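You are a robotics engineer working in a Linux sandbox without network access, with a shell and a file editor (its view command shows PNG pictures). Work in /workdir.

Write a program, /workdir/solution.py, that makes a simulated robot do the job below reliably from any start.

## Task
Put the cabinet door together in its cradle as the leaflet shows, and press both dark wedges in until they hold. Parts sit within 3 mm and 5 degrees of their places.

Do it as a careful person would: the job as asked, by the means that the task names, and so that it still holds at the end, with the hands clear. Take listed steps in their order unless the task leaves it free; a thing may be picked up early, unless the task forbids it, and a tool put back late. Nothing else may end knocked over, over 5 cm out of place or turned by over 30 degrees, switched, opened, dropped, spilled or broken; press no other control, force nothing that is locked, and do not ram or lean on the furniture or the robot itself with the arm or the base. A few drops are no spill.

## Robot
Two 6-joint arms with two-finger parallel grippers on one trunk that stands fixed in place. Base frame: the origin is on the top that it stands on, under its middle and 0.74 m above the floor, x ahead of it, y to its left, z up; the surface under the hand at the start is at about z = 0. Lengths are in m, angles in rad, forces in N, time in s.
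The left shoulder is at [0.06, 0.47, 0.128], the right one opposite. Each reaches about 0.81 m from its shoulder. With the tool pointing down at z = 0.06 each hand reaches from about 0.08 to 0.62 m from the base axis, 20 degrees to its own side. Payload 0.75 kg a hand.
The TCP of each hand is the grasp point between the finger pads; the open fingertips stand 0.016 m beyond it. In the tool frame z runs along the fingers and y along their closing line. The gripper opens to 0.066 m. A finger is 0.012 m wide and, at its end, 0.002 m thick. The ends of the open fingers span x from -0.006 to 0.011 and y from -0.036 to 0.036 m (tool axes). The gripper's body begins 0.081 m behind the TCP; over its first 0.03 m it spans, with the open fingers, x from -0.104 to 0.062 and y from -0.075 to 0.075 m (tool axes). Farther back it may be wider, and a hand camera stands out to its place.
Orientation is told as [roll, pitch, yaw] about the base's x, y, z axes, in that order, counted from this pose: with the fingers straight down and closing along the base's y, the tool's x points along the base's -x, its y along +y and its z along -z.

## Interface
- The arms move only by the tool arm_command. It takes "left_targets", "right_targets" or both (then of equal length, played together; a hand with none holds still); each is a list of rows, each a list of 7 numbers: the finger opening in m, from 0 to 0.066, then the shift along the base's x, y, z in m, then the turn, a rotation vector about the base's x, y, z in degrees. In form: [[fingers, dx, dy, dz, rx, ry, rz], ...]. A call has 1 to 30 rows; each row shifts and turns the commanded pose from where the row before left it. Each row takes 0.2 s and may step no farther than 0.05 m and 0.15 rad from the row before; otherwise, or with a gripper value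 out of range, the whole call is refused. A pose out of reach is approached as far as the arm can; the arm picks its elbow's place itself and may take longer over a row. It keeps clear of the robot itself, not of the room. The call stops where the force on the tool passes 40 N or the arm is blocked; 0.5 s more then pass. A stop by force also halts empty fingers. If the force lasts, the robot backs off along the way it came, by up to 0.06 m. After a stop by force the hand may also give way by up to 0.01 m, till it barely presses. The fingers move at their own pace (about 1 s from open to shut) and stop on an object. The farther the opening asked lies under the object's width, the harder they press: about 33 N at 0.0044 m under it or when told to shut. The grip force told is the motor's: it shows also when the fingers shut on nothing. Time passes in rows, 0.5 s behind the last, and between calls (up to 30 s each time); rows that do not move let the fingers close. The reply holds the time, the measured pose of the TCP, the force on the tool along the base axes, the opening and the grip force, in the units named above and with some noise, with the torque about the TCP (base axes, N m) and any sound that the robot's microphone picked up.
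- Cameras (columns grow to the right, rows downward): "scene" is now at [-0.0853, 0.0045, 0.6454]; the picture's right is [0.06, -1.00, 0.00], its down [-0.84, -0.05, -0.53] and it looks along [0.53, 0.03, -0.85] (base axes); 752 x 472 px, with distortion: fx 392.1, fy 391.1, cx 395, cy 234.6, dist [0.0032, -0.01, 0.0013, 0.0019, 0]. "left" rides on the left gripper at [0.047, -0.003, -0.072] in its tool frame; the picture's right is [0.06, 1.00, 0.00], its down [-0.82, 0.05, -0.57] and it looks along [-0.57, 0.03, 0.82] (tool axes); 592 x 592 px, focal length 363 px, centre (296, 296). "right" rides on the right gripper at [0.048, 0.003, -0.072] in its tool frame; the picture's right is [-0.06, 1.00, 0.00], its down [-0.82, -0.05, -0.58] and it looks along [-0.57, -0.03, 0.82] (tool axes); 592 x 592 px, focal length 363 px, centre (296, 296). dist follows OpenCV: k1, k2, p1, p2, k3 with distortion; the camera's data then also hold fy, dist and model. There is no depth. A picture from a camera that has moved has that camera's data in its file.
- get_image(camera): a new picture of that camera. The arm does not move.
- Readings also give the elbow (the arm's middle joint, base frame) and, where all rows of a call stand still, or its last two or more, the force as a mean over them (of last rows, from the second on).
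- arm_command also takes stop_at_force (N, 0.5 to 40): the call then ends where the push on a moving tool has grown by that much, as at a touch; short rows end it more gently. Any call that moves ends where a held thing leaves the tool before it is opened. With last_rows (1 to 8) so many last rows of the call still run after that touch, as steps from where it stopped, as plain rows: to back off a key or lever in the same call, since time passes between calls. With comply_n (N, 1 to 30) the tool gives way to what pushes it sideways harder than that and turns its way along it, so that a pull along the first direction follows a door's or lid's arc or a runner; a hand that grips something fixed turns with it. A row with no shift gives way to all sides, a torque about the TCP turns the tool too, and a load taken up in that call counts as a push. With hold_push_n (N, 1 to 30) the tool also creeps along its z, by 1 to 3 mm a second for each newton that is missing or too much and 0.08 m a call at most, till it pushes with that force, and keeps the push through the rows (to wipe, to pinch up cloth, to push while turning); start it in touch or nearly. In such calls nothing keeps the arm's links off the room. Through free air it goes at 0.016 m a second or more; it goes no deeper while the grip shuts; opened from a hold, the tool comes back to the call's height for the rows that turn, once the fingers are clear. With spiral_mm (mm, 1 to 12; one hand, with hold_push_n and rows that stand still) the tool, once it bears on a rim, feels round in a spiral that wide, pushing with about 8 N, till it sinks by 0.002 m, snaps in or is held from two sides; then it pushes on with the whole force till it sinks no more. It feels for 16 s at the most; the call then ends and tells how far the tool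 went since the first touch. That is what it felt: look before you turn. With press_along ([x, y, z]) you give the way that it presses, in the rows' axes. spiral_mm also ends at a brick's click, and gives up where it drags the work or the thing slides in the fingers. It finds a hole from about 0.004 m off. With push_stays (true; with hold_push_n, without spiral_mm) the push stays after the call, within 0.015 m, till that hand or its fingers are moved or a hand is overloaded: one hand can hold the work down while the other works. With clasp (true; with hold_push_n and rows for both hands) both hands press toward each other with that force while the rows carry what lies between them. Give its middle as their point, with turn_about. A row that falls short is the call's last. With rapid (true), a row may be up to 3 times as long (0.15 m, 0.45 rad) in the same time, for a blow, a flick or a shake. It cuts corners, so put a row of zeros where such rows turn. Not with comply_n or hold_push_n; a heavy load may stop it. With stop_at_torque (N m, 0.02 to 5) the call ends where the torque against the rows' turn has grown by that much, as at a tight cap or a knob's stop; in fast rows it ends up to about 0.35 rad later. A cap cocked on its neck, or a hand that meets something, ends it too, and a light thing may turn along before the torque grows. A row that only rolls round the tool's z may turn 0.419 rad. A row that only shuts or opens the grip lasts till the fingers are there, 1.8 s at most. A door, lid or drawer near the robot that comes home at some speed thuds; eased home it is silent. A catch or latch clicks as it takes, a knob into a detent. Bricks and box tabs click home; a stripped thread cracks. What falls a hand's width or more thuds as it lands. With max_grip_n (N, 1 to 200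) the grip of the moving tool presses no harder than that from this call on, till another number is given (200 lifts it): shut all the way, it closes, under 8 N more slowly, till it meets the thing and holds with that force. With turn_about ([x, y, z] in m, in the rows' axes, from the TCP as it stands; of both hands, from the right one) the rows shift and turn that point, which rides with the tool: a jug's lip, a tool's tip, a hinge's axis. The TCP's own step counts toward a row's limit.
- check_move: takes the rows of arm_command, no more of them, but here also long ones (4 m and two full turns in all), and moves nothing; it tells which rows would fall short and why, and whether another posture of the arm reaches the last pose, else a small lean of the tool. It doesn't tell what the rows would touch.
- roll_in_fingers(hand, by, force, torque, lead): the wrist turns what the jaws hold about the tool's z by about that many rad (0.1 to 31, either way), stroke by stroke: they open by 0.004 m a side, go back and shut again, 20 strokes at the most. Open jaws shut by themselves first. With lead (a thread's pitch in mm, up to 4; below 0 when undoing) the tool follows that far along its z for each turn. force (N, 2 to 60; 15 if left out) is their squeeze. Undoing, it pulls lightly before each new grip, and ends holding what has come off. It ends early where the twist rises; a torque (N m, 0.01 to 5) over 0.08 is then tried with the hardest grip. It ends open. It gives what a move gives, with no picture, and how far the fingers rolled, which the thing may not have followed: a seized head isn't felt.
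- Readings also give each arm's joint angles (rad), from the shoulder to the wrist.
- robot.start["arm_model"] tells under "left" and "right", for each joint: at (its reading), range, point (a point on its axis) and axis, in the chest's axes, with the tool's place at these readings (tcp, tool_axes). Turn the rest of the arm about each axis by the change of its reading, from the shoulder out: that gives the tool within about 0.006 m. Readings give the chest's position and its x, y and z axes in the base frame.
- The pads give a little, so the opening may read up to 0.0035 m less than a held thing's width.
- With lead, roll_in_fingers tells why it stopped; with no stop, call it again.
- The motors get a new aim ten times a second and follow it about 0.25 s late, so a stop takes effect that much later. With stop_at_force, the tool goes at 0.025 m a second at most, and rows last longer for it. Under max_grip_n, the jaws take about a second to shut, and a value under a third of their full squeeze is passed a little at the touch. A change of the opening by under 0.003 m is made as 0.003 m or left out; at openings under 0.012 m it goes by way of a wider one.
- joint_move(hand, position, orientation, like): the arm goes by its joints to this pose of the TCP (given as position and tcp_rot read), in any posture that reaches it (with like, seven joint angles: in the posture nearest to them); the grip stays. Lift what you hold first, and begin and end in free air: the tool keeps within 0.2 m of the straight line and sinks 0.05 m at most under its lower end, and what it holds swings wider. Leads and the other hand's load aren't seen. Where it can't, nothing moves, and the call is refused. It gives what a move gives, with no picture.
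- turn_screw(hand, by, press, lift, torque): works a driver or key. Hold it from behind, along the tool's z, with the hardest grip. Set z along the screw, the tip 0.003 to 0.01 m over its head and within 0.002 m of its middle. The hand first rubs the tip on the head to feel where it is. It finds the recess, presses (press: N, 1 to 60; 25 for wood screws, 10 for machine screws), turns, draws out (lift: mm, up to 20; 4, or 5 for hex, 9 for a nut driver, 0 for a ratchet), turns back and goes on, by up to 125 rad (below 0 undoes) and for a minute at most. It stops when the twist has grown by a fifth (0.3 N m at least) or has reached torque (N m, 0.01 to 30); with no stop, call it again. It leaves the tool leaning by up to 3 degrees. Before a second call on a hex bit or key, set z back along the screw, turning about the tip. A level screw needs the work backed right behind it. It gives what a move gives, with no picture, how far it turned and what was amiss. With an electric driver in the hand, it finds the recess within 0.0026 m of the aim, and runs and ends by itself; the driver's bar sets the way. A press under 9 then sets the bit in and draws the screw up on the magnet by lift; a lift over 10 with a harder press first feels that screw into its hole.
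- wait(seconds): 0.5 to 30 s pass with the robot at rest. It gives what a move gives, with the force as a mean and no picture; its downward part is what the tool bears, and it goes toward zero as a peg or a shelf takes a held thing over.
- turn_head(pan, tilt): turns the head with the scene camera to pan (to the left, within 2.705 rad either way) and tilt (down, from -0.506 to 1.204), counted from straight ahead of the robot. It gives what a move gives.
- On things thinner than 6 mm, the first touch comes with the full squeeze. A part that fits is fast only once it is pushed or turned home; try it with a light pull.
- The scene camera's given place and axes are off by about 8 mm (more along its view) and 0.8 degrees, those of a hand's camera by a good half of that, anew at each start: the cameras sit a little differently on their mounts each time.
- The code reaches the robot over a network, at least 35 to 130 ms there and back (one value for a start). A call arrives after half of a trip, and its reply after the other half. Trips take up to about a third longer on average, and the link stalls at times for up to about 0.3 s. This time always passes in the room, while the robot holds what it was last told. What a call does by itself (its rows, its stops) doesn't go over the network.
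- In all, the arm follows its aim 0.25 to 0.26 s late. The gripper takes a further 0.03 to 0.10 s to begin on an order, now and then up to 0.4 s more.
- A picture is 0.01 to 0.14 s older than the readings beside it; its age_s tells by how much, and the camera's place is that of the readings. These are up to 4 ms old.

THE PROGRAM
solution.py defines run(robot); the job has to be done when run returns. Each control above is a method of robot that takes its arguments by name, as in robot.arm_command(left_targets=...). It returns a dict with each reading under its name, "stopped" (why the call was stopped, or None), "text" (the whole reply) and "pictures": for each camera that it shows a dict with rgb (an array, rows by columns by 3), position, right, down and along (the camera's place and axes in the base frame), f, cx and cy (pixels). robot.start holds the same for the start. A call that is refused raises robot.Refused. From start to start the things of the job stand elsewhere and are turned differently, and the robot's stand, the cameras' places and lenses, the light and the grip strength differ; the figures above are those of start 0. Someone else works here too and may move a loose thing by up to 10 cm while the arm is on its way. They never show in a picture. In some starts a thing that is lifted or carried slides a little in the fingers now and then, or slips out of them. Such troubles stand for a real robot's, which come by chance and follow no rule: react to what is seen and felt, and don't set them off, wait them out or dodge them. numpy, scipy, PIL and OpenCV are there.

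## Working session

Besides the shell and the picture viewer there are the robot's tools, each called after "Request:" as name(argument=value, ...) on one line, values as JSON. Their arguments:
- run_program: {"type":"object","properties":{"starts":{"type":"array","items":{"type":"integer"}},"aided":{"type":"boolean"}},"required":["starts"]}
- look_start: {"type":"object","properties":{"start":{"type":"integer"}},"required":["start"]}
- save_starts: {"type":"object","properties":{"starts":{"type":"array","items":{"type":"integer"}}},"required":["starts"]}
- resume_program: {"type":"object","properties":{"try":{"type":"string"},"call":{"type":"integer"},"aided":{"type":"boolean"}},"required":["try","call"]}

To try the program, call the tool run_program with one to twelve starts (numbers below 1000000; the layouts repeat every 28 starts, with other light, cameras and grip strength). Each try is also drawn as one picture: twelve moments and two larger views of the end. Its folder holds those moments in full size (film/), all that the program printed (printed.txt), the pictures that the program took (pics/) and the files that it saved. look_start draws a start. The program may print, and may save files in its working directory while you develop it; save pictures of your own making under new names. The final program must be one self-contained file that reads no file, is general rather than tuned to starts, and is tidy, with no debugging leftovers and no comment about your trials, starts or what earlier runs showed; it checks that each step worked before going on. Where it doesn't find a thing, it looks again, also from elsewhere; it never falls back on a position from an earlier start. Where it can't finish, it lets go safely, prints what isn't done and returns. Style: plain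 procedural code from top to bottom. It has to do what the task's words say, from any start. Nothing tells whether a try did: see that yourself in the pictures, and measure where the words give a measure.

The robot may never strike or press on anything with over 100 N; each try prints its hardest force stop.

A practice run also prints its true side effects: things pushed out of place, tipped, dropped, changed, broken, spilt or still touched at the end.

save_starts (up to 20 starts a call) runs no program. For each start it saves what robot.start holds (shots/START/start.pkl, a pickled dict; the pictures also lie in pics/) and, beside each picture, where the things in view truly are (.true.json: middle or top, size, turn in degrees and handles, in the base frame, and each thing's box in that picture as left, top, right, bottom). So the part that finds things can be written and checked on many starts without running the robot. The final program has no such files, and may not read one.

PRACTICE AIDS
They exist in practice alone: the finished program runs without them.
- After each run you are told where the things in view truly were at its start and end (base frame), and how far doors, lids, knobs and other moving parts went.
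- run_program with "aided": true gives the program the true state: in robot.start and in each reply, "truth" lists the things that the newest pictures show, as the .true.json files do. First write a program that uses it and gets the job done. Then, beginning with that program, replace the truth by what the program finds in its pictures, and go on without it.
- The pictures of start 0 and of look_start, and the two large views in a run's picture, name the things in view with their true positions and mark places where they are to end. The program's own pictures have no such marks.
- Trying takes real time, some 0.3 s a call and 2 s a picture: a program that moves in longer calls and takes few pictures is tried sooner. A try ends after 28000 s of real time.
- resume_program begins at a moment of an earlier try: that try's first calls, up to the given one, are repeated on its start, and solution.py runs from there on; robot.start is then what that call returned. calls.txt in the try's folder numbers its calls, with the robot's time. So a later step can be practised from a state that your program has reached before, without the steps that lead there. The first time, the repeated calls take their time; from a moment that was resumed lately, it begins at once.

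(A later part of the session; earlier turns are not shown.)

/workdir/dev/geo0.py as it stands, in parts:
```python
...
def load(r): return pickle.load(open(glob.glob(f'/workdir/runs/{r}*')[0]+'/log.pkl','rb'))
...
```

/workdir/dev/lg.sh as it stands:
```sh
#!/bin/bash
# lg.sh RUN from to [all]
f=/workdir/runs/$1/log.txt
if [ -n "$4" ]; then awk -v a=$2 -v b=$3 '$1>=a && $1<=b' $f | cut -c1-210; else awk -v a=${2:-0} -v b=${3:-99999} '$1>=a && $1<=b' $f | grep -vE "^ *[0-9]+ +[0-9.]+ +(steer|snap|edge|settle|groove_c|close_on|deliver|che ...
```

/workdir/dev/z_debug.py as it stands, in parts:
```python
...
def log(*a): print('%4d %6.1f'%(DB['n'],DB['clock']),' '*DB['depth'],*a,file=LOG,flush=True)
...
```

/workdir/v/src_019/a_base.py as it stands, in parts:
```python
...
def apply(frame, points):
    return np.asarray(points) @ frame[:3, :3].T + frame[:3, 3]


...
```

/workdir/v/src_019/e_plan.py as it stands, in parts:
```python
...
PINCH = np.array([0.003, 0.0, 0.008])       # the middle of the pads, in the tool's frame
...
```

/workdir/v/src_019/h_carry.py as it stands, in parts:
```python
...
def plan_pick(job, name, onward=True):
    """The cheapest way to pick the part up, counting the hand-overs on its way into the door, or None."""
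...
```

```bash
cd /workdir; f=runs/019_start24/log.txt; n=$(grep -n "take_one \['wedge" $f | head -1 | cut -d: -f2 | awk '{print $1}'); dev/lg.sh 019_start24 $n 1125 | grep -v "press \[" | cut -c1-180
```

```text
563 take_one ['wedge 1', 'wedge 2']
563 pick wedge 1 right clx ap[ 0.  -0.4 -0.9] pin[ 0  0 14] cost 0.3
570 refit wedge 1 1 569:s0.00 w0.00 n0 570:s0.92 w0.81 n36 moved [0.2 -0.2 -0.5|-0.0 -0.2 -0.1] [ 186.27 -358.12   27.47]
580 -> width 0.0063
584 refit wedge 1 1 583:s0.00 w0.00 n0 584:s0.94 w0.78 n45 moved [0.3 -2.0 -1.7|-1.1 -0.1 0.1] [ 185.25 -359.01   68.36]
584 put wedge 1 right seat [ 250.69 -238.22  215.5 ] cost 0.0
598 refit wedge 1 1 596:s0.84 w0.75 n34 594:s0.88 w0.71 n47 moved [-0.7 -1.6 1.4|-1.3 0.1 -0.3] seat [2.1 2.7 43.8|1.4 0.0 -0.2]
607 refit wedge 1 1 606:s0.90 w0.66 n47 moved [-0.1 -0.1 0.1|-0.1 -0.0 -0.1] seat [-1.0 -0.3 33.9|-0.5 0.3 -0.0]
609 wiggle 25.5
610 -> [30.44]
611 wiggle 25.4
612 -> [24.07]
616 refit wedge 1 1 615:s0.90 w0.70 n39 moved [0.1 0.5 0.1|0.4 -0.1 -0.1] seat [0.1 0.1 18.0|-0.4 0.3 0.1]
624 refit wedge 1 1 622:s0.93 w0.74 n71 moved [0.2 -0.4 -0.3|0.3 0.0 0.1] seat [-0.2 0.4 0.9|-0.3 -0.0 0.1]
624 push_home wedge 1
637 refit wedge 1 1 634:s0.83 w0.62 n39 moved [0.0 0.3 0.4|1.5 0.7 -0.1] seat [-0.0 -0.3 1.4|-1.5 -0.7 -0.1]
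637 feel_down 
646 TEXT heard: snap
646 -> [ 252.38 -238.34  238.49]
657 refit wedge 1 1 655:s0.80 w0.60 n37 moved [0.3 0.3 -0.7|1.1 0.1 -0.1] seat [-0.3 -0.3 -0.0|-1.1 -0.1 -0.1]
664 take_one ['wedge 2']
664 pick wedge 2 right clx ap[-0.  -0.6 -0.8] pin[ 0  0 14] cost 0.4
672 refit wedge 2 1 671:s0.00 w0.00 n0 672:s0.89 w0.72 n34 moved [-0.1 0.5 1.4|-0.2 -0.0 0.7] [ 186.   -401.44   29.39]
682 -> width 0.0063
686 refit wedge 2 1 685:s0.00 w0.00 n0 686:s0.71 w0.64 n11 moved [-0.8 3.4 10.4|1.3 -0.0 -0.0] [ 184.53 -398.54   81.8 ]
686 set_down 
698 refit wedge 2 0 697:s0.40 w0.26 n39 698:s0.00 w0.00 n0 moved [0.0 0.0 0.0|0.0 0.0 0.0] [  62.05 -221.92   20.92]
698 TROUBLE the wedge is not where it was
714 recall wedge 2
714 -> False
714 find 
714 find wedge
714 -> score 1.00 s0.79 w0.61 n67 [  61.98 -219.27    4.12]
714 -> None
716 take_one ['wedge 2']
716 pick wedge 2 right clx ap[ 0.  -0.9  0.4] pin[  0   3 -14] cost 2.7
724 refit wedge 2 1 723:s0.81 w0.51 n13 724:s0.94 w0.52 n46 moved [0.5 -0.5 -0.4|0.0 -0.0 -0.1] [  62.45 -219.79    3.7 ]
734 -> width 0.0063
738 refit wedge 2 1 737:s0.00 w0.00 n0 738:s0.86 w0.68 n32 moved [1.2 0.5 0.3|0.1 -0.2 -0.1] [  63.91 -225.03   45.85]
738 hand_over to left clx ap[ 0.   0.1 -1. ] pin[ 0  0 17]
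745 refit wedge 2 1 744:s0.76 w0.66 n30 745:s0.70 w0.54 n7 moved [0.1 -0.3 -0.3|0.1 -0.1 0.1] [236.77  54.56 429.45]
749 refit wedge 2 1 749:s0.71 w0.56 n46 moved [1.2 0.2 -3.2|0.4 0.1 0.3] [238.63  54.47 427.15]
759 -> width 0.0063
764 refit wedge 2 1 763:s0.61 w0.66 n20 764:s0.71 w0.62 n18 moved [0.8 -1.4 -1.5|0.3 -0.1 0.6] [238.87  54.26 430.19]
766 put wedge 2 left seat [249.74  98.77 215.5 ] cost 0.0
778 refit wedge 2 1 776:s0.85 w0.73 n36 774:s0.64 w0.45 n52 moved [0.6 -2.6 -3.3|9.9 4.6 0.3] seat [0.1 -1.9 39.9|10.0 4.5 0.4]
787 refit wedge 2 1 786:s0.67 w0.43 n60 moved [-0.5 -0.1 1.5|-0.1 0.2 -0.0] seat [-1.0 1.1 34.8|-0.1 0.3 -0.1]
795 refit wedge 2 1 794:s0.75 w0.46 n54 moved [0.4 -1.0 2.2|-8.0 -3.0 -0.1] seat [-0.4 -0.4 35.7|-7.9 -2.6 -0.2]
804 refit wedge 2 1 803:s0.68 w0.49 n53 moved [-0.1 0.0 -0.3|0.0 -0.1 0.0] seat [1.7 0.7 33.0|0.4 -0.0 0.0]
806 wiggle 23.9
807 -> [28.69]
808 wiggle 23.7
809 -> [28.6]
810 wiggle 23.6
811 -> [28.21]
814 refit wedge 2 1 813:s0.67 w0.54 n52 moved [0.1 2.1 -0.6|1.6 -0.3 0.1] seat [1.1 1.6 27.6|0.5 -0.8 0.2]
824 refit wedge 2 1 823:s0.78 w0.53 n55 moved [-0.3 0.3 2.2|0.5 -0.1 0.0] seat [0.3 1.0 36.3|0.3 -0.1 0.0]
832 refit wedge 2 1 831:s0.76 w0.52 n55 moved [0.5 -0.5 0.2|0.2 -0.2 0.0] seat [0.4 0.5 36.3|0.4 0.1 0.3]
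834 wiggle 26.4
835 -> [30.19]
836 wiggle 25.2
837 -> [30.1]
838 wiggle 25.1
839 -> [29.82]
842 refit wedge 2 1 841:s0.73 w0.53 n52 moved [-0.3 1.6 0.9|1.9 -0.3 0.0] seat [-0.3 1.1 30.8|1.2 -0.7 -0.1]
852 refit wedge 2 1 851:s0.77 w0.56 n54 moved [-0.0 -0.1 -7.3|0.7 -0.9 0.1] seat [1.0 -0.7 27.6|0.2 -1.1 0.0]
857 refit wedge 2 1 856:s0.70 w0.53 n58 moved [0.1 0.5 -0.4|0.0 -0.0 0.0] seat [0.7 0.6 33.5|-0.1 0.1 0.1]
860 wiggle 16.0
861 -> [21.21]
862 wiggle 16.0
863 -> [20.92]
867 refit wedge 2 1 866:s0.71 w0.57 n46 moved [0.0 1.0 4.8|5.3 -0.2 -0.2] seat [-1.2 1.0 25.7|4.7 -0.6 -0.3]
868 TROUBLE the wedge doesn't go in
868 put wedge 2 left seat [249.74  98.77 215.5 ] cost 0.8
881 refit wedge 2 1 879:s0.81 w0.75 n33 877:s0.82 w0.68 n76 moved [-0.0 1.1 0.7|2.4 0.5 0.4] seat [-0.1 1.6 43.0|2.3 0.6 0.2]
890 refit wedge 2 1 889:s0.78 w0.62 n77 moved [-0.3 0.4 -1.7|1.2 0.3 0.2] seat [0.3 1.3 31.0|1.3 0.1 0.2]
898 refit wedge 2 1 897:s0.81 w0.64 n78 moved [0.1 0.2 0.1|0.4 0.0 0.2] seat [1.0 0.0 34.0|0.8 0.1 0.5]
901 wiggle 16.0
902 -> [25.84]
903 wiggle 16.0
904 -> [24.33]
905 wiggle 16.0
906 -> [24.32]
909 refit wedge 2 1 908:s0.86 w0.68 n67 moved [0.0 -0.5 0.5|-0.1 0.0 0.2] seat [-0.8 -1.2 25.0|-1.3 -0.6 0.4]
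918 refit wedge 2 1 917:s0.81 w0.63 n76 moved [-0.2 1.0 0.1|0.7 -0.1 0.2] seat [1.0 0.7 36.5|0.6 -0.0 0.4]
926 refit wedge 2 1 925:s0.84 w0.69 n74 moved [0.2 -0.4 0.2|0.1 -0.0 0.2] seat [0.3 -0.5 35.8|0.6 0.4 0.2]
929 wiggle 16.0
930 -> [23.1]
931 wiggle 16.0
932 -> [23.]
933 wiggle 16.0
934 -> [22.6]
937 refit wedge 2 1 936:s0.90 w0.70 n59 moved [0.2 -0.2 0.4|-0.2 0.0 0.2] seat [0.4 -1.0 23.0|-1.1 -0.5 0.0]
938 wiggle 13.0
939 -> [22.67]
940 wiggle 12.7
941 -> [22.56]
942 wiggle 12.6
943 -> [22.33]
949 refit wedge 2 1 947:s0.73 w0.55 n63 moved [0.5 1.0 -16.8|-0.9 0.1 0.2] seat [0.5 1.0 -5.6|-0.9 0.1 0.2]
949 push_home wedge 2
961 refit wedge 2 1 958:s0.67 w0.46 n46 moved [0.5 1.3 -6.7|-1.1 0.0 0.1] seat [0.5 1.3 -6.7|-1.1 0.0 0.1]
961 feel_down 
967 -> [249.16  99.5  232.55]
978 refit wedge 2 1 976:s0.64 w0.45 n47 moved [0.3 1.3 -6.9|-1.0 -0.0 0.1] seat [0.3 1.3 -6.9|-1.0 -0.0 0.1]
978 push_home wedge 2
987 refit wedge 2 1 984:s0.63 w0.46 n56 moved [0.4 1.0 -5.5|-0.9 -0.0 0.2] seat [0.4 1.0 -5.5|-0.9 -0.0 0.2]
987 feel_down 
995 -> [249.41  98.97 232.83]
1006 refit wedge 2 1 1004:s0.60 w0.42 n52 moved [0.2 1.0 -6.1|-1.1 -0.1 0.1] seat [0.2 1.0 -6.1|-1.1 -0.1 0.1]
1006 push_home wedge 2
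1015 refit wedge 2 1 1012:s0.65 w0.48 n46 moved [0.2 1.1 -5.9|-0.8 -0.1 0.1] seat [0.2 1.1 -5.9|-0.8 -0.1 0.1]
1015 feel_down 
1023 -> [248.8   98.4  232.49]
1034 refit wedge 2 1 1032:s0.64 w0.52 n50 moved [0.4 1.5 -7.0|-1.1 -0.0 0.0] seat [0.4 1.5 -7.0|-1.1 -0.0 0.0]
1040 take_one ['wedge 2']
1040 drag wedge 2
1043 feel_down 
1047 -> [250.49 100.18 232.71]
1062 recall wedge 2
1062 -> placed
1064 take_one ['wedge 2']
1064 pick wedge 2 left clx ap[ 0.  -0.9 -0.5] pin[ 0  0 19] cost 1.1
1070 refit wedge 2 1 1069:s0.00 w0.00 n0 1070:s0.61 w0.54 n38 moved [-0.6 -1.7 11.3|-1.8 1.7 0.6] seat [1.0 -1.1 5.6|-1.8 1.6 0.6]
1070 TROUBLE the wedge has shifted
1074 take_one ['wedge 2']
1074 pick wedge 2 left clx ap[ 0.  -0.1 -1. ] pin[ 0  0 17] cost 0.4
1079 refit wedge 2 0 1078:s0.00 w0.00 n0 1079:s0.43 w0.46 n20 moved [0.0 0.0 0.0|0.0 0.0 0.0] seat [1.0 -1.1 5.6|-1.8 1.6 0.6]
1079 TROUBLE the wedge is not where it was
1096 recall wedge 2
1096 -> placed
1098 take_one ['wedge 2']
1098 pick wedge 2 left clx ap[ 0.  -0.9 -0.4] pin[ 0  0 19] cost 2.4
1105 refit wedge 2 1 1104:s0.00 w0.00 n0 1105:s0.62 w0.48 n31 moved [0.7 -3.1 4.6|0.2 0.1 -0.0] seat [0.9 -2.1 -1.0|0.1 0.6 0.1]
1112 -> width 0.0063
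1116 refit wedge 2 1 1115:s0.00 w0.00 n0 1116:s0.74 w0.64 n40 moved [1.3 31.5 22.5|26.0 2.9 -0.8] seat [1.4 29.4 63.6|26.2 3.3 -0.7]
1116 set_down 
1116 TROUBLE there is no free spot for the wedge
1116 set_down 
1116 TROUBLE there is no free spot for the wedge
1116 set_down 
1116 TROUBLE there is no free spot for the wedge
1116 set_down 
1116 TROUBLE there is no free spot for the wedge
1116 set_down 
1116 TROUBLE there is no free spot for the wedge
1116 set_down 
1116 TROUBLE there is no free spot for the wedge
1116 set_down 
1116 TROUBLE there is no free spot for the wedge
1116 set_down 
1116 TROUBLE there is no free spot for the wedge
1116 set_down 
1116 TROUBLE there is no free spot for the wedge
1116 end
```

```bash
cd /workdir; export OMP_NUM_THREADS=1 OPENBLAS_NUM_THREADS=1; python dev/ov.py 019_start24 "wedge 2" 686 724 738 776 856 947 -raw; cp v/a.png v/b.png; python dev/ov.py 019_start24 "wedge 2" 686 724 738 776 856 947
```

```text
(no output)
```

View /workdir/v/a.png

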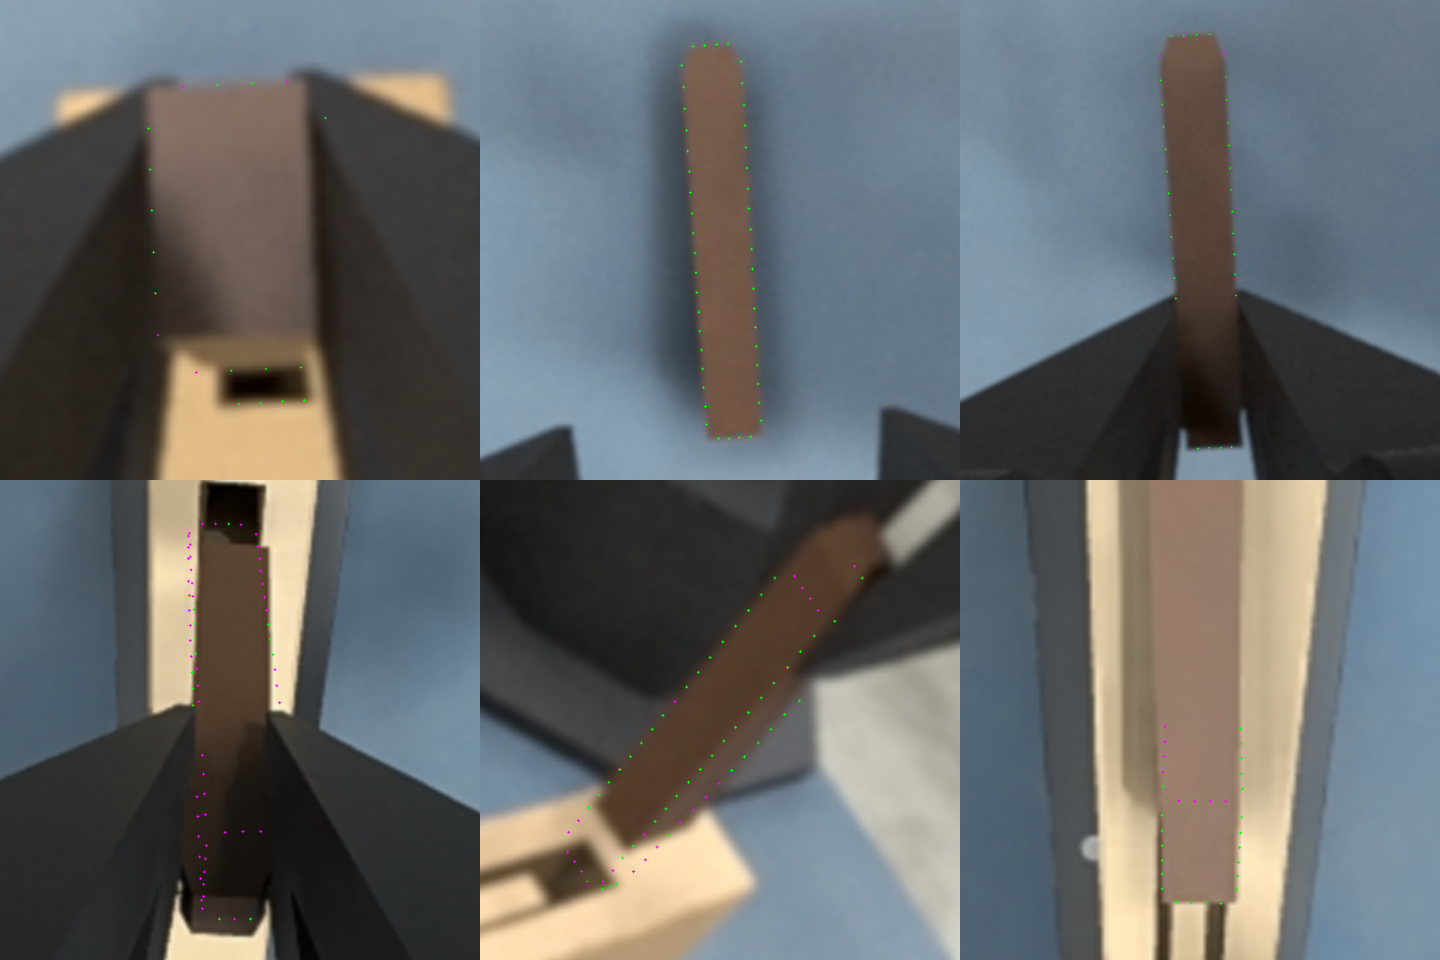

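```bash
cd /workdir; dev/lg.sh 019_start23 696 705 a | cut -c1-170; dev/lg.sh 019_start23 774 786 a | cut -c1-170; export OMP_NUM_THREADS=1 OPENBLAS_NUM_THREADS=1; cat > /tmp/t.py <<'EOF'
exec(open('/workdir/dev/lib.py').read())
L=pickle.load(open('/workdir/runs/019_start23/log.pkl','rb'))
for n,k,a,r,_ in L['calls']:
    if 699<=n<=705 or 780<=n<=786: print(n,k,r['left_width'],r['left_grip_force'],r['right_width'],r['left_contact_force'],r['right_contact_force'])
job=pickle.load(open('/workdir/runs/019_start23/ck_0647.pkl','rb'))
for n in('wedge 1','wedge 2'):
    p=plan_pick(job,n);print(n,p and (p['cost'],p['arm']['hand'],p['grasp'][:3,2],apply(p['grasp'],PINCH),p['joints'][1]))
EOF
python /tmp/t.py
```

```text
 696  747.0    snap left s0.86 n91 [-0.4 0.1 -0.6|-0.0 -0.0 0.0] 
 696  747.0    refit wedge 2 1 695:s0.00 w0.00 n0 696:s0.89 w0.72 n24 moved [-0.1 -0.2 -0.9|-0.2 0.0 -0.0] [ 133.14 -304.72   27.08]
 696  747.0    close_on 
 696  747.0     settle 
 697  748.6      steer l [-2.7 -11.5 -20.5|1.1 0.1 -0.2] miss [-2.7 0.2 -0.3|0.4 -0.0 -0.2] F [-1.  5.  2.]
 698  749.6      edge [[-2.7, 0.2, -0.3]] -> [[-0.7, -0.4, -1.1]] F [-0.  4.  1.]
 698  749.6      -> 1.4
 699  750.4     steer l [0.7 -8.3 -3.9|-0.2 0.5 -0.3] miss [-1.1 -0.0 -0.8|0.1 0.0 0.1] F [-1.  4.  1.]
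 700  751.1     steer l [1.1 -8.6 -4.2|-0.1 -0.0 -0.1] miss [0.7 0.9 -0.1|0.2 0.0 0.2] F [-1.  6.  1.]
 701  752.1     steer l [-0.7 -9.5 -4.9|-0.2 -0.0 -0.2] miss [-4.0 0.1 -1.0|0.0 -0.1 -0.2] F [-1.  6. -0.]
 701  752.1     settle 
 702  753.0      edge [[-4.0, 0.1, -1.0]] -> [[-2.2, -1.1, -0.6]] F [-2.  5.  2.]
 703  754.0      edge [[-2.2, -1.1, -0.6]] -> [[-0.2, -0.8, -2.6]] F [-0. -1.  0.]
 704  755.1      edge [[-0.2, -0.8, -2.6]] -> [[1.6, 1.1, -4.9]] F [ 1. -1. -1.]
 704  755.1      -> 5.3
 705  756.7     steer l [-0.1 38.8 22.8|0.0 0.0 0.0] miss [0.0 -0.1 -2.4|0.3 -0.2 0.1] F [ 0. -5. -2.]
 705  756.7  TROUBLE the fingers did not get hold of the wedge
 774  842.8    snap left s0.71 n109 [0.1 0.2 -0.2|0.1 -0.0 0.0] 
 774  842.8    refit wedge 2 1 774:s0.88 w0.84 n31 moved [-0.5 0.2 -0.8|-0.0 -0.0 -0.0] [292.56  15.35 419.26]
 774  842.8    close_on 
 774  842.8     settle 
 775  844.0      steer l [2.5 -14.1 -10.1|-0.2 -0.4 0.5] miss [0.5 -0.3 -1.3|0.3 0.1 -0.0] F [1. 1. 1.]
 776  845.0      edge [[0.5, -0.3, -1.3]] -> [[-0.1, -0.9, -0.7]] F [ 0. -3.  1.]
 776  845.0      -> 1.1
 777  845.7     steer l [4.8 -5.3 -5.7|-0.2 0.1 -0.0] miss [0.2 0.1 -0.2|-0.2 -0.1 0.0] F [-0. -1.  1.]
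 778  846.5     steer l [4.5 -6.3 -6.2|0.2 0.1 -0.0] miss [0.4 -0.9 -2.0|0.1 0.4 0.0] F [-2.  3. -2.]
 779  847.3     steer l [4.3 -5.3 -4.3|-0.1 -0.4 -0.0] miss [1.9 0.4 -0.3|-0.1 -0.0 -0.0] F [-0.  1.  1.]
 779  847.3     settle 
 780  848.2      edge [[1.9, 0.4, -0.3]] -> [[1.8, -0.6, -1.3]] F [0. 1. 0.]
 781  849.2      edge [[1.8, -0.6, -1.3]] -> [[-0.4, -0.5, -1.7]] F [ 2. -2.  0.]
 782  850.1      edge [[-0.4, -0.5, -1.7]] -> [[-1.1, -0.0, 0.8]] F [ 0. -0. -1.]
 782  850.1      -> 1.4
 786  859.2     steer l [-21.4 27.9 28.0|0.0 0.0 0.0] miss [-0.1 1.8 4.5|-0.6 -0.3 0.2] F [ 1. -1.  1.]
 786  859.2  TROUBLE the fingers did not get hold of the wedge
 786  859.2  deliver 
 786  859.2   hand_over to left cly ap[1. 0. 0.] pin[ 0  0 14]
699 arm_command 0.0311 0.1 0.0 [-1.3, 4.5, 0.6] [0.0, 0.0, 1.6]
700 arm_command 0.0311 0.1 0.0 [-0.9, 5.7, 1.0] [-0.1, -0.1, 0.0]
701 arm_command 0.0311 0.0 0.0 [-0.7, 5.9, -0.1] [0.8, 0.1, 1.4]
702 arm_command 0.0311 0.1 0.0 [-2.0, 5.2, 1.5] [0.5, 0.2, 0.2]
703 arm_command 0.0311 0.0 0.0 [-0.3, -1.3, 0.4] [0.2, 0.1, 0.0]
704 arm_command 0.0311 0.1 0.0 [1.2, -1.3, -1.0] [-0.1, 0.4, 0.6]
705 arm_command 0.0311 0.1 0.0 [0.4, -5.0, -2.4] [-0.3, 0.2, 1.0]
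780 arm_command 0.0253 0.1 0.0062 [0.4, 0.7, 0.3] [-0.9, -1.7, -0.5]
781 arm_command 0.0253 0.2 0.0062 [1.7, -2.0, 0.1] [-1.8, -1.1, -0.7]
782 arm_command 0.0253 0.0 0.0062 [0.3, -0.4, -1.3] [-0.7, -2.2, -2.4]
783 arm_command 0.017 33.0 0.0062 [1.0, -2.3, 0.0] [-1.1, 0.0, -0.4]
784 wait 0.017 32.9 0.0062 [1.5, -1.5, 0.1] [-1.3, 0.7, 0.8]
785 arm_command 0.0251 0.0 0.0062 [1.8, -2.9, 3.3] [-0.2, 0.4, 0.2]
786 arm_command 0.0251 0.0 0.0062 [1.1, -1.2, 1.3] [-0.2, 0.0, -0.4]
wedge 1 (np.float64(0.6842732951911975), 'right', array([-0.   , -0.866, -0.5  ]), array([0.   , 0.   , 0.019]), array([ 0.797, -0.441,  2.283,  1.1  ,  0.73 , -1.426]))
wedge 2 (np.float64(2.5575809968729213), 'left', array([ 0.   , -0.866, -0.5  ]), array([0.   , 0.006, 0.019]), array([ 1.422,  1.123,  0.602,  0.364,  0.353, -0.358]))
```

```bash
cd /workdir; grep -n TROUBLE runs/019_start{0,3,4,5,10,12,17}/log.txt | sed -E 's/runs.019_start//; s/\/log.txt:[0-9]+: */ /' | cut -c1-110; dev/lg.sh 019_start10 400 1000 | grep -v "press \[" | cut -c1-170
```

```text
0 165  202.8  TROUBLE the rail has shifted
0 448  495.9  TROUBLE no free way for the left arm
3 752  823.5  TROUBLE no free way for the right arm
4 901 1092.1  TROUBLE the wedge is not where it was
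5 76  121.5  TROUBLE the rail is not where it was
10 191  236.5  TROUBLE the rail is not where it was
10 474  533.8  TROUBLE the panel has shifted
10 614  706.2  TROUBLE the panel doesn't go in
10 753  855.9  TROUBLE the upper stile slipped out of the hand
10 798  906.3  TROUBLE the upper stile slipped out of the hand
10 837  952.9  TROUBLE a move was stopped: stopped (left hand): the held thing left the tool; the commanded po
10 838  955.2  TROUBLE the upper stile slipped out of the hand
10 1072 1209.6  TROUBLE no free way for the right arm
12 466  567.0  TROUBLE the panel doesn't go in
12 808  968.2  TROUBLE no free way for the right arm
12 819  986.7  TROUBLE the fingers did not get hold of the wedge
17 522  604.5  TROUBLE the panel doesn't go in
405 refit panel 1 1 403:s0.86 w0.53 n71 401:s0.90 w0.38 n162 moved [0.5 -1.4 -6.0|-0.6 -0.5 -0.3] seat [1.5 -1.8 176.6|-0.8 -0.4 -0.5]
410 refit panel 1 1 409:s0.89 w0.40 n161 moved [0.1 -0.2 0.2|-0.0 0.1 0.0] seat [-0.1 0.0 177.9|-0.2 0.1 0.2]
430 refit panel 1 1 429:s0.77 w0.35 n74 moved [-0.3 0.3 -0.2|0.1 -0.2 -0.0] seat [-0.1 0.5 17.7|-0.4 -0.4 -0.0]
438 refit panel 1 1 436:s0.84 w0.43 n192 moved [-0.2 -0.1 -1.2|-0.1 -0.2 0.1] seat [-0.2 -0.1 -0.1|-0.1 -0.2 0.1]
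446 take_one ['panel 2']
446 pick panel 2 right clx ap[ 0. -0. -1.] pin[0 0 0] cost 1.7
453 refit panel 2 1 452:s0.77 w0.33 n27 453:s0.95 w0.59 n106 moved [-0.3 0.2 -0.2|0.0 0.5 0.0] [ 288.58 -309.01   73.84]
463 -> width 0.0155
467 refit panel 2 1 466:s0.89 w0.37 n33 467:s0.81 w0.69 n33 moved [0.7 0.4 -0.5|0.5 0.0 -0.2] [ 288.19 -310.74  139.15]
467 hand_over to left clx ap[0.  0.5 0.9] pin[  0  10 -28]
474 refit panel 2 1 473:s0.58 w0.46 n33 474:s0.76 w0.38 n85 moved [0.9 8.6 -7.4|-0.2 0.2 0.5] [184.76 -65.51 419.77]
474 TROUBLE the panel has shifted
474 hand_over to left clx ap[-0.  -0.5  0.9] pin[  0 -10 -28]
478 refit panel 2 1 477:s0.82 w0.43 n31 478:s0.87 w0.49 n110 moved [0.4 -1.6 -0.8|0.2 -0.1 0.2] [155.01   4.88 389.06]
484 refit panel 2 1 484:s0.78 w0.53 n90 moved [-1.0 1.3 -0.7|0.4 -0.1 -0.3] [153.43   5.8  388.62]
494 -> width 0.0155
499 refit panel 2 1 498:s0.86 w0.49 n124 499:s0.82 w0.41 n30 moved [0.4 -0.4 1.1|-0.3 0.1 0.7] [153.06   4.02 389.72]
502 put panel 2 left seat [203.31  95.3  116.  ] cost 0.0
516 refit panel 2 1 514:s0.84 w0.53 n82 512:s0.90 w0.46 n161 moved [0.7 -0.2 0.3|0.1 0.0 0.0] seat [1.0 1.5 183.7|0.2 0.2 0.1]
524 refit panel 2 1 523:s0.87 w0.46 n160 moved [0.4 -0.2 0.3|-0.1 -0.1 0.0] seat [-0.8 0.0 175.9|-0.1 0.0 0.4]
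530 wiggle 124.4
531 -> [125.27 124.45]
532 wiggle 114.9
533 -> [122.44 119.02]
536 wiggle 104.2
537 -> [116.22 111.81]
540 refit panel 2 1 539:s0.78 w0.45 n122 moved [0.2 4.1 4.6|12.2 -1.2 -0.1] seat [-3.3 -3.9 118.7|10.1 -1.8 -0.9]
550 refit panel 2 1 549:s0.86 w0.45 n159 moved [0.1 -1.6 -0.7|-2.5 0.1 0.1] seat [0.9 -2.1 176.9|-3.4 -0.1 0.3]
559 refit panel 2 1 558:s0.83 w0.45 n164 moved [-0.0 -0.2 -0.0|-0.0 0.1 -0.1] seat [0.4 -0.5 176.2|0.1 0.0 0.1]
575 wiggle 26.9
576 -> [35.62 33.68]
577 wiggle 24.6
578 -> [36.62 33.82]
579 wiggle 25.2
580 -> [36.78 33.85]
583 refit panel 2 1 582:s0.72 w0.46 n77 moved [-0.9 1.2 0.6|2.3 1.0 0.3] seat [0.8 -2.0 36.0|0.8 0.3 0.5]
588 refit panel 2 1 587:s0.86 w0.45 n164 moved [0.5 0.1 -0.1|0.2 -0.2 0.1] seat [0.6 0.4 176.9|0.2 -0.0 0.2]
605 wiggle 27.6
606 -> [41.09 38.04]
607 wiggle 29.6
608 -> [41.   38.13]
609 wiggle 29.6
610 -> [40.67 38.08]
613 refit panel 2 1 612:s0.70 w0.46 n85 moved [-0.7 1.2 0.6|2.4 0.6 -0.0] seat [0.6 -1.6 39.9|1.2 -0.1 0.0]
614 TROUBLE the panel doesn't go in
614 hand_over to right clx ap[0.  0.3 1. ] pin[0 0 0]
623 refit panel 2 1 622:s0.85 w0.55 n23 623:s0.76 w0.41 n82 moved [1.2 -1.2 0.2|-0.5 -0.2 -0.2] seat [-65.0 -70.8 243.2|-43.4 -73.4 -78.5]
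630 refit panel 2 1 630:s0.84 w0.62 n35 moved [-1.1 -0.1 -0.3|0.1 0.1 -0.4] seat [-65.7 -70.9 243.7|-43.7 -73.3 -78.8]
640 -> width 0.0154
645 refit panel 2 1 644:s0.84 w0.41 n89 645:s0.70 w0.64 n20 moved [1.1 -0.6 0.2|-0.2 0.1 -0.2] seat [-64.3 -70.4 244.1|-43.6 -73.6 -78.5]
647 hand_over to left clx ap[ 0.  -0.3 -1. ] pin[  0 -20  28]
652 refit panel 2 1 651:s0.83 w0.56 n26 652:s0.75 w0.49 n72 moved [1.2 -0.9 -0.4|-0.1 -0.0 -0.0] seat [23.5 -71.1 271.6|-46.8 -90.9 -129.6]
657 refit panel 2 1 657:s0.94 w0.60 n93 moved [-0.8 1.1 0.8|-0.8 0.0 0.8] seat [23.5 -70.0 273.5|-46.2 -91.7 -128.8]
667 -> width 0.0155
672 refit panel 2 1 671:s0.73 w0.47 n67 672:s0.89 w0.55 n77 moved [-0.6 -1.0 0.2|0.5 -0.0 -1.0] seat [23.5 -69.8 272.8|-46.1 -90.5 -130.1]
677 put panel 2 left seat [203.31  95.3  116.  ] cost 0.0
690 refit panel 2 1 688:s0.96 w0.56 n66 686:s0.91 w0.50 n172 moved [0.4 -1.1 0.2|-0.2 0.4 -0.1] seat [0.3 -0.5 184.4|-0.2 0.4 -0.3]
698 refit panel 2 1 697:s0.89 w0.50 n174 moved [-0.1 -0.0 0.0|-0.0 0.0 -0.0] seat [-1.6 0.9 176.9|-0.3 0.1 -0.2]
718 refit panel 2 1 717:s0.79 w0.39 n60 moved [-0.5 -0.0 -0.5|-0.3 -0.1 -0.2] seat [-1.0 -0.2 17.9|-0.4 -0.2 -0.0]
726 refit panel 2 1 724:s0.89 w0.50 n168 moved [0.7 0.1 -3.9|0.0 0.1 -0.1] seat [0.7 0.1 0.6|0.0 0.1 -0.1]
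734 take_one ['upper stile']
734 pick upper stile left clx ap[ 0.  -0.3 -1. ] pin[0 0 0] cost 0.0
742 refit upper stile 1 741:s0.90 w0.76 n39 742:s0.91 w0.73 n61 moved [-0.3 -0.8 0.7|-0.1 -0.2 0.0] [ 82.18 112.34  21.85]
752 -> width 0.0196
753 STOPPED arm_command stopped in row 7 (left hand): the held thing left the tool; the commanded pose is now the measured one
753 TROUBLE the upper stile slipped out of the hand
771 recall upper stile
771 -> False
771 find 
771 find upper stile
771 -> score 1.13 s0.94 w0.75 n146 [ 81.23 114.61  21.85]
771 -> None
773 take_one ['upper stile']
773 pick upper stile left clx ap[ 0.  -0.3 -1. ] pin[0 0 0] cost 0.0
782 refit upper stile 1 781:s0.88 w0.76 n38 782:s0.94 w0.72 n60 moved [-0.3 -0.4 -0.3|-0.2 0.3 0.0] [ 80.95 114.18  21.51]
792 -> width 0.0196
796 refit upper stile 1 795:s0.88 w0.72 n48 796:s0.89 w0.75 n41 moved [0.2 -2.3 1.5|-0.5 -0.6 -0.5] [ 81.38 116.21  85.43]
798 STOPPED joint_move stopped (left hand): the held thing left the tool; the commanded pose is now the measured one
798 TEXT heard: thud
798 TROUBLE the upper stile slipped out of the hand
813 recall upper stile
813 -> False
813 find 
813 find upper stile
813 -> score 1.03 s0.79 w0.64 n159 [41.7  89.68  9.41]
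813 -> None
815 take_one ['upper stile']
815 pick upper stile left clz ap[ 1.  -0.3  0. ] pin[-3 24  0] cost 2.5
821 refit upper stile 1 820:s0.55 w0.60 n46 821:s0.92 w0.68 n60 moved [0.1 -0.0 -0.6|-0.1 -0.1 -0.0] [41.76 89.64  8.8 ]
831 -> width 0.0448
835 refit upper stile 1 834:s0.73 w0.64 n56 835:s0.94 w0.70 n48 moved [-0.3 1.1 -8.3|14.5 1.7 -0.0] [44.39 94.39 63.19]
837 STOPPED joint_move stopped (left hand): the held thing left the tool; the commanded pose is now the measured one
837 TROUBLE a move was stopped: stopped (left hand): the held thing left the tool; the commanded pose is now the measured one
838 TROUBLE the upper stile slipped out of the hand
855 recall upper stile
855 -> False
855 find 
855 find upper stile
855 -> score 1.03 s0.88 w0.67 n174 [ 50.84 101.07   9.18]
855 -> None
857 take_one ['upper stile']
857 pick upper stile left clz ap[ 1.  -0.3  0. ] pin[-3 24  0] cost 2.5
863 refit upper stile 1 862:s0.57 w0.62 n41 863:s0.90 w0.69 n60 moved [-0.3 -0.2 -0.0|-0.1 -0.0 -0.1] [ 50.55 100.9    9.17]
873 -> width 0.0448
877 refit upper stile 1 876:s0.71 w0.65 n53 877:s0.92 w0.70 n50 moved [0.1 0.4 -6.0|15.0 0.5 -0.0] [ 52.06 104.53  64.43]
883 refit upper stile 1 883:s0.78 w0.59 n48 moved [2.2 -2.4 0.2|-5.1 -4.4 2.1] [127.59 -22.25 415.77]
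893 refit upper stile 1 893:s0.90 w0.58 n66 moved [0.6 0.0 -0.3|-0.2 0.1 -0.3] [136.52 -32.81 421.41]
893 hand_over to right clx ap[ 0.   0.3 -1. ] pin[0 0 0]
898 refit upper stile 1 897:s0.89 w0.80 n32 898:s0.71 w0.63 n32 moved [2.4 0.5 -2.4|0.5 0.3 -0.0] [292.8   43.11 400.11]
904 refit upper stile 1 904:s0.57 w0.69 n4 moved [-4.2 -0.4 2.0|0.1 0.1 -0.5] [288.75  43.03 403.8 ]
914 -> width 0.0196
919 refit upper stile 1 918:s0.71 w0.64 n35 919:s0.70 w0.71 n7 moved [-0.1 0.5 0.6|-1.0 0.1 -0.1] [288.03  44.05 404.34]
925 put upper stile right seat [203.79  20.3  199.5 ] cost 0.0
939 refit upper stile 1 937:s0.85 w0.78 n17 935:s0.97 w0.73 n144 moved [0.3 -2.1 0.0|-0.0 0.2 -0.1] seat [-0.9 -1.8 51.3|-0.4 0.4 0.3]
947 refit upper stile 1 946:s0.98 w0.74 n145 moved [-0.2 -0.1 0.2|0.1 0.5 0.1] seat [-1.6 -2.0 49.5|-0.0 0.7 -0.1]
959 refit upper stile 1 958:s0.96 w0.73 n113 moved [-0.3 0.4 -0.2|0.1 -0.1 0.0] seat [-0.2 0.6 0.4|-0.1 -0.0 0.0]
965 refit upper stile 1 963:s0.97 w0.71 n151 moved [0.0 0.2 -0.6|0.0 0.0 -0.0] seat [0.0 0.2 -0.4|0.0 0.0 -0.0]
971 take_one ['wedge 1', 'wedge 2']
971 pick wedge 1 right clx ap[ 0.  0. -1.] pin[ 0  0 14] cost 0.3
978 refit wedge 1 1 977:s0.00 w0.00 n0 978:s0.91 w0.79 n40 moved [0.2 -0.2 0.6|0.1 -0.3 0.1] [ 140.78 -268.31   28.64]
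988 -> width 0.0063
992 refit wedge 1 1 991:s0.00 w0.00 n0 992:s0.86 w0.68 n26 moved [-0.1 0.1 -1.1|0.5 -0.0 -0.0] [ 140.15 -269.27   70.99]
992 put wedge 1 right seat [ 204.85 -148.2   215.5 ] cost 0.0
```

```bash
cd /workdir; dev/lg.sh 019_start10 524 531 a | cut -c1-150;  dev/lg.sh 019_start10 568 578 a | cut -c1-150; for s in "12 330 560" "17 400 620"; do set -- $s; echo == $1; dev/lg.sh 019_start$1 $2 $3 | grep -v "press \[" | grep -vE "take_one|width" | cut -c1-170 | head -50; done; export OMP_NUM_THREADS=1 OPENBLAS_NUM_THREADS=1; python dev/ov.py 019_start10 "panel 2" 539 540 582 583 612 613 -raw
```

```text
 524  588.6    snap scene s0.93 n249 [-0.0 0.0 -0.0|-0.0 -0.0 0.0] 
 524  588.6    refit panel 2 1 523:s0.87 w0.46 n160 moved [0.4 -0.2 0.3|-0.1 -0.1 0.0] seat [-0.8 0.0 175.9|-0.1 0.0 0.4]
 524  588.6    lower 
 525  590.3     edge [[-0.5, -0.1, 5.1], [-1.3, -0.1, 4.9]] -> [[-1.5, 0.1, -1.8], [-1.4, 0.1, -1.4]] F [ 1. -2.  0.]
 526  591.3     edge [[-1.5, 0.1, 9.8], [-1.4, 0.1, 10.2]] -> [[-0.7, 0.2, -2.8], [-0.6, 0.2, -2.1]] F [ 1. -3.  1.]
 527  592.3     edge [[-0.7, 0.2, 9.7], [-0.6, 0.2, 10.3]] -> [[0.2, 0.4, 0.3], [-0.1, 0.4, 0.3]] F [ 1. -3.  1.]
 528  593.2     edge [[0.2, 0.4, 10.0], [-0.1, 0.4, 10.0]] -> [[-0.8, 0.2, -1.7], [-1.4, 0.2, -1.2]] F [ 1. -2. -0.]
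 529  594.2     edge [[-0.8, 0.2, 4.7], [-1.4, 0.2, 5.3]] -> [[0.7, 0.5, -2.1], [1.3, 0.5, -0.3]] F [-0.  0. -0.]
 530  595.2     edge [[0.7, 0.5, 4.1], [1.3, 0.5, 5.9]] -> [[0.9, -1.4, 3.9], [0.4, -1.4, 3.2]] F [ 1. -3.  4.]
 530  595.2     wiggle 124.4
 531  599.3      -> [125.27 124.45]
 568  639.9     edge [[0.5, 0.1, 10.0], [0.6, 0.1, 10.0]] -> [[0.6, 0.8, 0.4], [0.4, 0.8, 0.3]] F [ 0. -2. -1.]
 569  640.8     edge [[0.6, 0.8, 10.1], [0.4, 0.8, 9.9]] -> [[0.3, -0.5, -1.6], [0.5, -0.5, -1.7]] F [-0. -0.  0.]
 570  641.8     edge [[0.3, -0.5, 10.0], [0.5, -0.5, 10.0]] -> [[1.9, 0.3, -0.4], [1.0, 0.3, -0.4]] F [0. 0. 0.]
 571  642.8     edge [[1.9, 0.3, 10.0], [1.0, 0.3, 10.0]] -> [[1.2, -0.2, -2.2], [-0.0, -0.2, -2.4]] F [-0.  0. -0.]
 572  643.7     edge [[1.2, -0.2, 10.1], [-0.0, -0.2, 9.9]] -> [[1.4, -1.0, -0.5], [0.5, -1.0, -0.6]] F [ 0. -0.  0.]
 573  644.7     edge [[1.4, -1.0, 10.0], [0.5, -1.0, 10.0]] -> [[0.0, 0.4, -1.2], [0.0, 0.4, -1.5]] F [-1. -0.  0.]
 574  645.7     edge [[0.0, 0.4, 10.1], [0.0, 0.4, 9.9]] -> [[-0.8, -1.0, -3.0], [-0.5, -1.1, -1.3]] F [1. 2. 0.]
 575  646.6     edge [[-0.8, -1.0, 9.1], [-0.5, -1.1, 10.9]] -> [[1.7, -2.8, 9.1], [1.3, -2.8, 6.9]] F [ 1. -1.  7.]
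 575  646.6     wiggle 26.9
 576  650.8      -> [35.62 33.68]
 577  652.0     edge [[2.1, -3.6, 11.0], [2.3, -3.6, 9.0]] -> [[1.7, -3.7, 10.4], [1.0, -3.7, 8.7]] F [-1.  1. 16.]
 577  652.0     wiggle 24.6
 578  656.2      -> [36.62 33.82]
== 12
338 refit panel 1 1 337:s0.89 w0.42 n44 338:s0.75 w0.50 n54 moved [-0.0 1.3 0.6|0.3 0.5 0.4] [ 325.62 -357.41  138.44]
338 put panel 1 right seat [ 306.5  -101.17  116.  ] cost 0.0
352 refit panel 1 1 350:s0.87 w0.57 n64 348:s0.79 w0.39 n178 moved [0.8 -0.4 -0.7|-0.1 0.0 0.0] seat [0.1 0.2 182.1|-0.3 -0.1 0.3]
360 refit panel 1 1 359:s0.83 w0.40 n182 moved [0.4 -0.2 -0.1|0.0 0.0 -0.0] seat [1.1 -0.7 178.2|0.5 -0.2 -0.1]
368 wiggle 123.4
369 -> [123.65 123.58]
383 refit panel 1 1 382:s0.82 w0.37 n85 moved [-5.5 2.1 5.2|1.1 1.3 0.3] seat [-4.6 2.6 22.7|0.6 1.7 0.3]
393 refit panel 1 1 392:s0.84 w0.38 n177 moved [5.4 -2.0 -4.7|-1.1 -1.6 -0.3] seat [3.7 -2.4 172.6|-1.0 -1.9 -0.4]
402 refit panel 1 1 401:s0.79 w0.38 n182 moved [0.1 -0.2 -0.2|0.0 0.2 -0.1] seat [0.7 0.0 177.6|0.4 -0.1 0.1]
423 refit panel 1 1 422:s0.90 w0.38 n78 moved [-4.4 0.5 3.5|-0.0 1.5 0.1] seat [-4.8 1.1 22.4|-0.2 1.5 0.1]
433 refit panel 1 1 432:s0.84 w0.39 n178 moved [4.7 -0.1 -3.4|0.0 -1.8 -0.0] seat [4.9 0.6 173.6|0.3 -2.0 -0.1]
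442 refit panel 1 1 441:s0.84 w0.39 n178 moved [-0.0 -0.2 -0.0|-0.1 0.2 -0.1] seat [0.2 0.8 177.6|-0.0 0.4 -0.2]
465 refit panel 1 1 464:s0.81 w0.37 n75 moved [-3.1 -0.1 0.7|-0.2 1.8 -0.3] seat [-3.8 0.8 19.8|-0.2 1.4 -0.1]
466 TROUBLE the panel doesn't go in
466 put panel 1 right seat [ 306.5  -101.17  116.  ] cost 0.8
478 refit panel 1 1 476:s0.87 w0.52 n65 474:s0.80 w0.44 n215 moved [2.4 -0.0 0.0|0.2 -2.2 0.3] seat [-2.3 2.3 185.5|-0.1 -0.7 0.4]
487 refit panel 1 1 486:s0.81 w0.43 n215 moved [0.1 0.3 0.0|0.0 0.1 0.1] seat [-1.3 1.3 176.7|0.0 0.3 0.2]
509 refit panel 1 1 508:s0.72 w0.29 n71 moved [-0.4 1.3 -0.3|0.0 0.3 -0.0] seat [-0.4 0.9 15.7|-0.6 0.9 0.1]
511 wiggle 5.7
512 -> [10.64 11.63]
513 wiggle 6.1
514 -> [10.58 11.67]
515 wiggle 6.1
516 -> [10.68 11.35]
522 refit panel 1 1 520:s0.82 w0.46 n182 moved [-0.4 -0.1 -5.2|0.4 -0.2 -0.4] seat [-0.4 -0.1 0.3|0.4 -0.2 -0.4]
531 pick panel 2 right clx ap[ 0.   0.3 -1. ] pin[ 0  0 14] cost 1.7
537 refit panel 2 1 536:s0.72 w0.36 n37 537:s0.90 w0.60 n100 moved [-0.2 -0.1 0.0|-0.0 0.5 0.0] [ 390.86 -355.77   74.02]
551 refit panel 2 1 550:s0.89 w0.44 n63 551:s0.82 w0.56 n57 moved [0.5 1.6 3.0|0.3 -1.1 0.6] [ 390.24 -356.27  138.33]
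551 hand_over to left clx ap[-0.  -0.3  1. ] pin[  0  10 -14]
558 refit panel 2 1 557:s0.63 w0.47 n79 558:s0.69 w0.46 n83 moved [1.1 0.3 1.1|-0.2 0.1 0.1] [156.18 -74.95 408.82]
== 17
408 refit panel 1 1 407:s0.91 w0.45 n43 408:s0.83 w0.43 n39 moved [-0.2 3.1 0.3|0.7 0.1 0.3] [ 324.77 -409.48  137.62]
408 put panel 1 right seat [ 306.75 -154.21  116.  ] cost 0.0
421 refit panel 1 1 419:s0.72 w0.47 n51 417:s0.84 w0.40 n218 moved [0.4 -0.8 -0.1|-0.1 0.0 -0.1] seat [1.6 -1.4 183.5|-0.4 -0.1 -0.2]
429 refit panel 1 1 428:s0.79 w0.37 n222 moved [0.2 -0.4 -0.4|-0.1 0.2 -0.2] seat [-0.5 -1.0 177.0|-0.1 -0.0 -0.0]
451 refit panel 1 1 450:s0.87 w0.40 n52 moved [-3.8 0.9 2.2|2.2 2.2 0.2] seat [-2.9 1.0 20.8|1.4 3.0 0.3]
457 refit panel 1 1 456:s0.80 w0.37 n185 moved [3.7 -0.6 -1.4|-0.0 -2.5 -0.6] seat [3.5 -0.5 175.6|0.2 -2.4 -0.7]
463 refit panel 1 1 462:s0.79 w0.36 n216 moved [0.1 0.2 -0.3|0.1 0.2 -0.2] seat [0.0 0.2 176.3|-0.0 0.5 -0.3]
485 refit panel 1 1 484:s0.90 w0.44 n39 moved [-3.6 1.5 2.0|0.6 1.5 -0.0] seat [-3.2 2.3 18.9|-0.3 2.1 0.0]
492 refit panel 1 1 491:s0.82 w0.38 n214 moved [3.6 -1.8 -1.3|-0.6 -1.7 -0.0] seat [3.2 -1.9 174.9|-0.6 -1.7 0.1]
499 refit panel 1 1 498:s0.78 w0.36 n217 moved [-0.1 0.2 -0.7|-0.0 0.2 -0.1] seat [-0.2 -0.2 175.2|0.3 0.1 -0.1]
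521 refit panel 1 1 520:s0.85 w0.43 n45 moved [-3.4 1.0 0.7|0.4 2.1 -0.1] seat [-2.7 2.2 18.1|-0.2 2.4 -0.1]
522 TROUBLE the panel doesn't go in
522 put panel 1 right seat [ 306.75 -154.21  116.  ] cost 0.8
533 refit panel 1 1 531:s0.75 w0.44 n45 529:s0.88 w0.42 n198 moved [2.5 -1.1 0.5|-0.4 -2.4 0.2] seat [-0.5 2.9 184.8|-0.4 -0.0 0.3]
541 refit panel 1 1 540:s0.83 w0.41 n217 moved [0.3 0.2 -0.3|0.1 0.0 -0.0] seat [0.4 -0.4 175.1|0.0 0.1 0.1]
561 refit panel 1 1 560:s0.88 w0.36 n64 moved [0.0 1.0 -0.1|0.4 0.1 -0.0] seat [0.2 1.5 16.2|-0.6 0.7 0.2]
570 refit panel 1 1 568:s0.75 w0.40 n167 moved [-0.5 -0.1 -1.0|0.1 -0.2 0.1] seat [-0.5 -0.1 0.2|0.1 -0.2 0.1]
578 pick panel 2 right clx ap[ 0.  -0.3 -1. ] pin[0 0 0] cost 2.1
584 refit panel 2 1 583:s0.79 w0.40 n30 584:s0.95 w0.59 n82 moved [-0.1 -0.1 -0.7|-0.1 0.7 0.0] [ 390.61 -408.97   73.34]
598 refit panel 2 1 597:s0.86 w0.50 n46 598:s0.75 w0.44 n37 moved [0.1 -0.5 -0.0|-0.2 -0.4 0.1] [ 388.3  -409.03  138.11]
598 hand_over to left clx ap[-0.  -0.5  0.9] pin[  0  10 -28]
604 refit panel 2 1 603:s0.79 w0.50 n21 604:s0.89 w0.62 n35 moved [0.9 -0.6 -0.1|-0.3 0.1 -0.3] [293.3  -79.06 336.89]
610 refit panel 2 1 610:s0.84 w0.61 n54 moved [-2.1 0.6 0.4|0.2 -0.1 0.1] [290.91 -78.33 340.7 ]
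```

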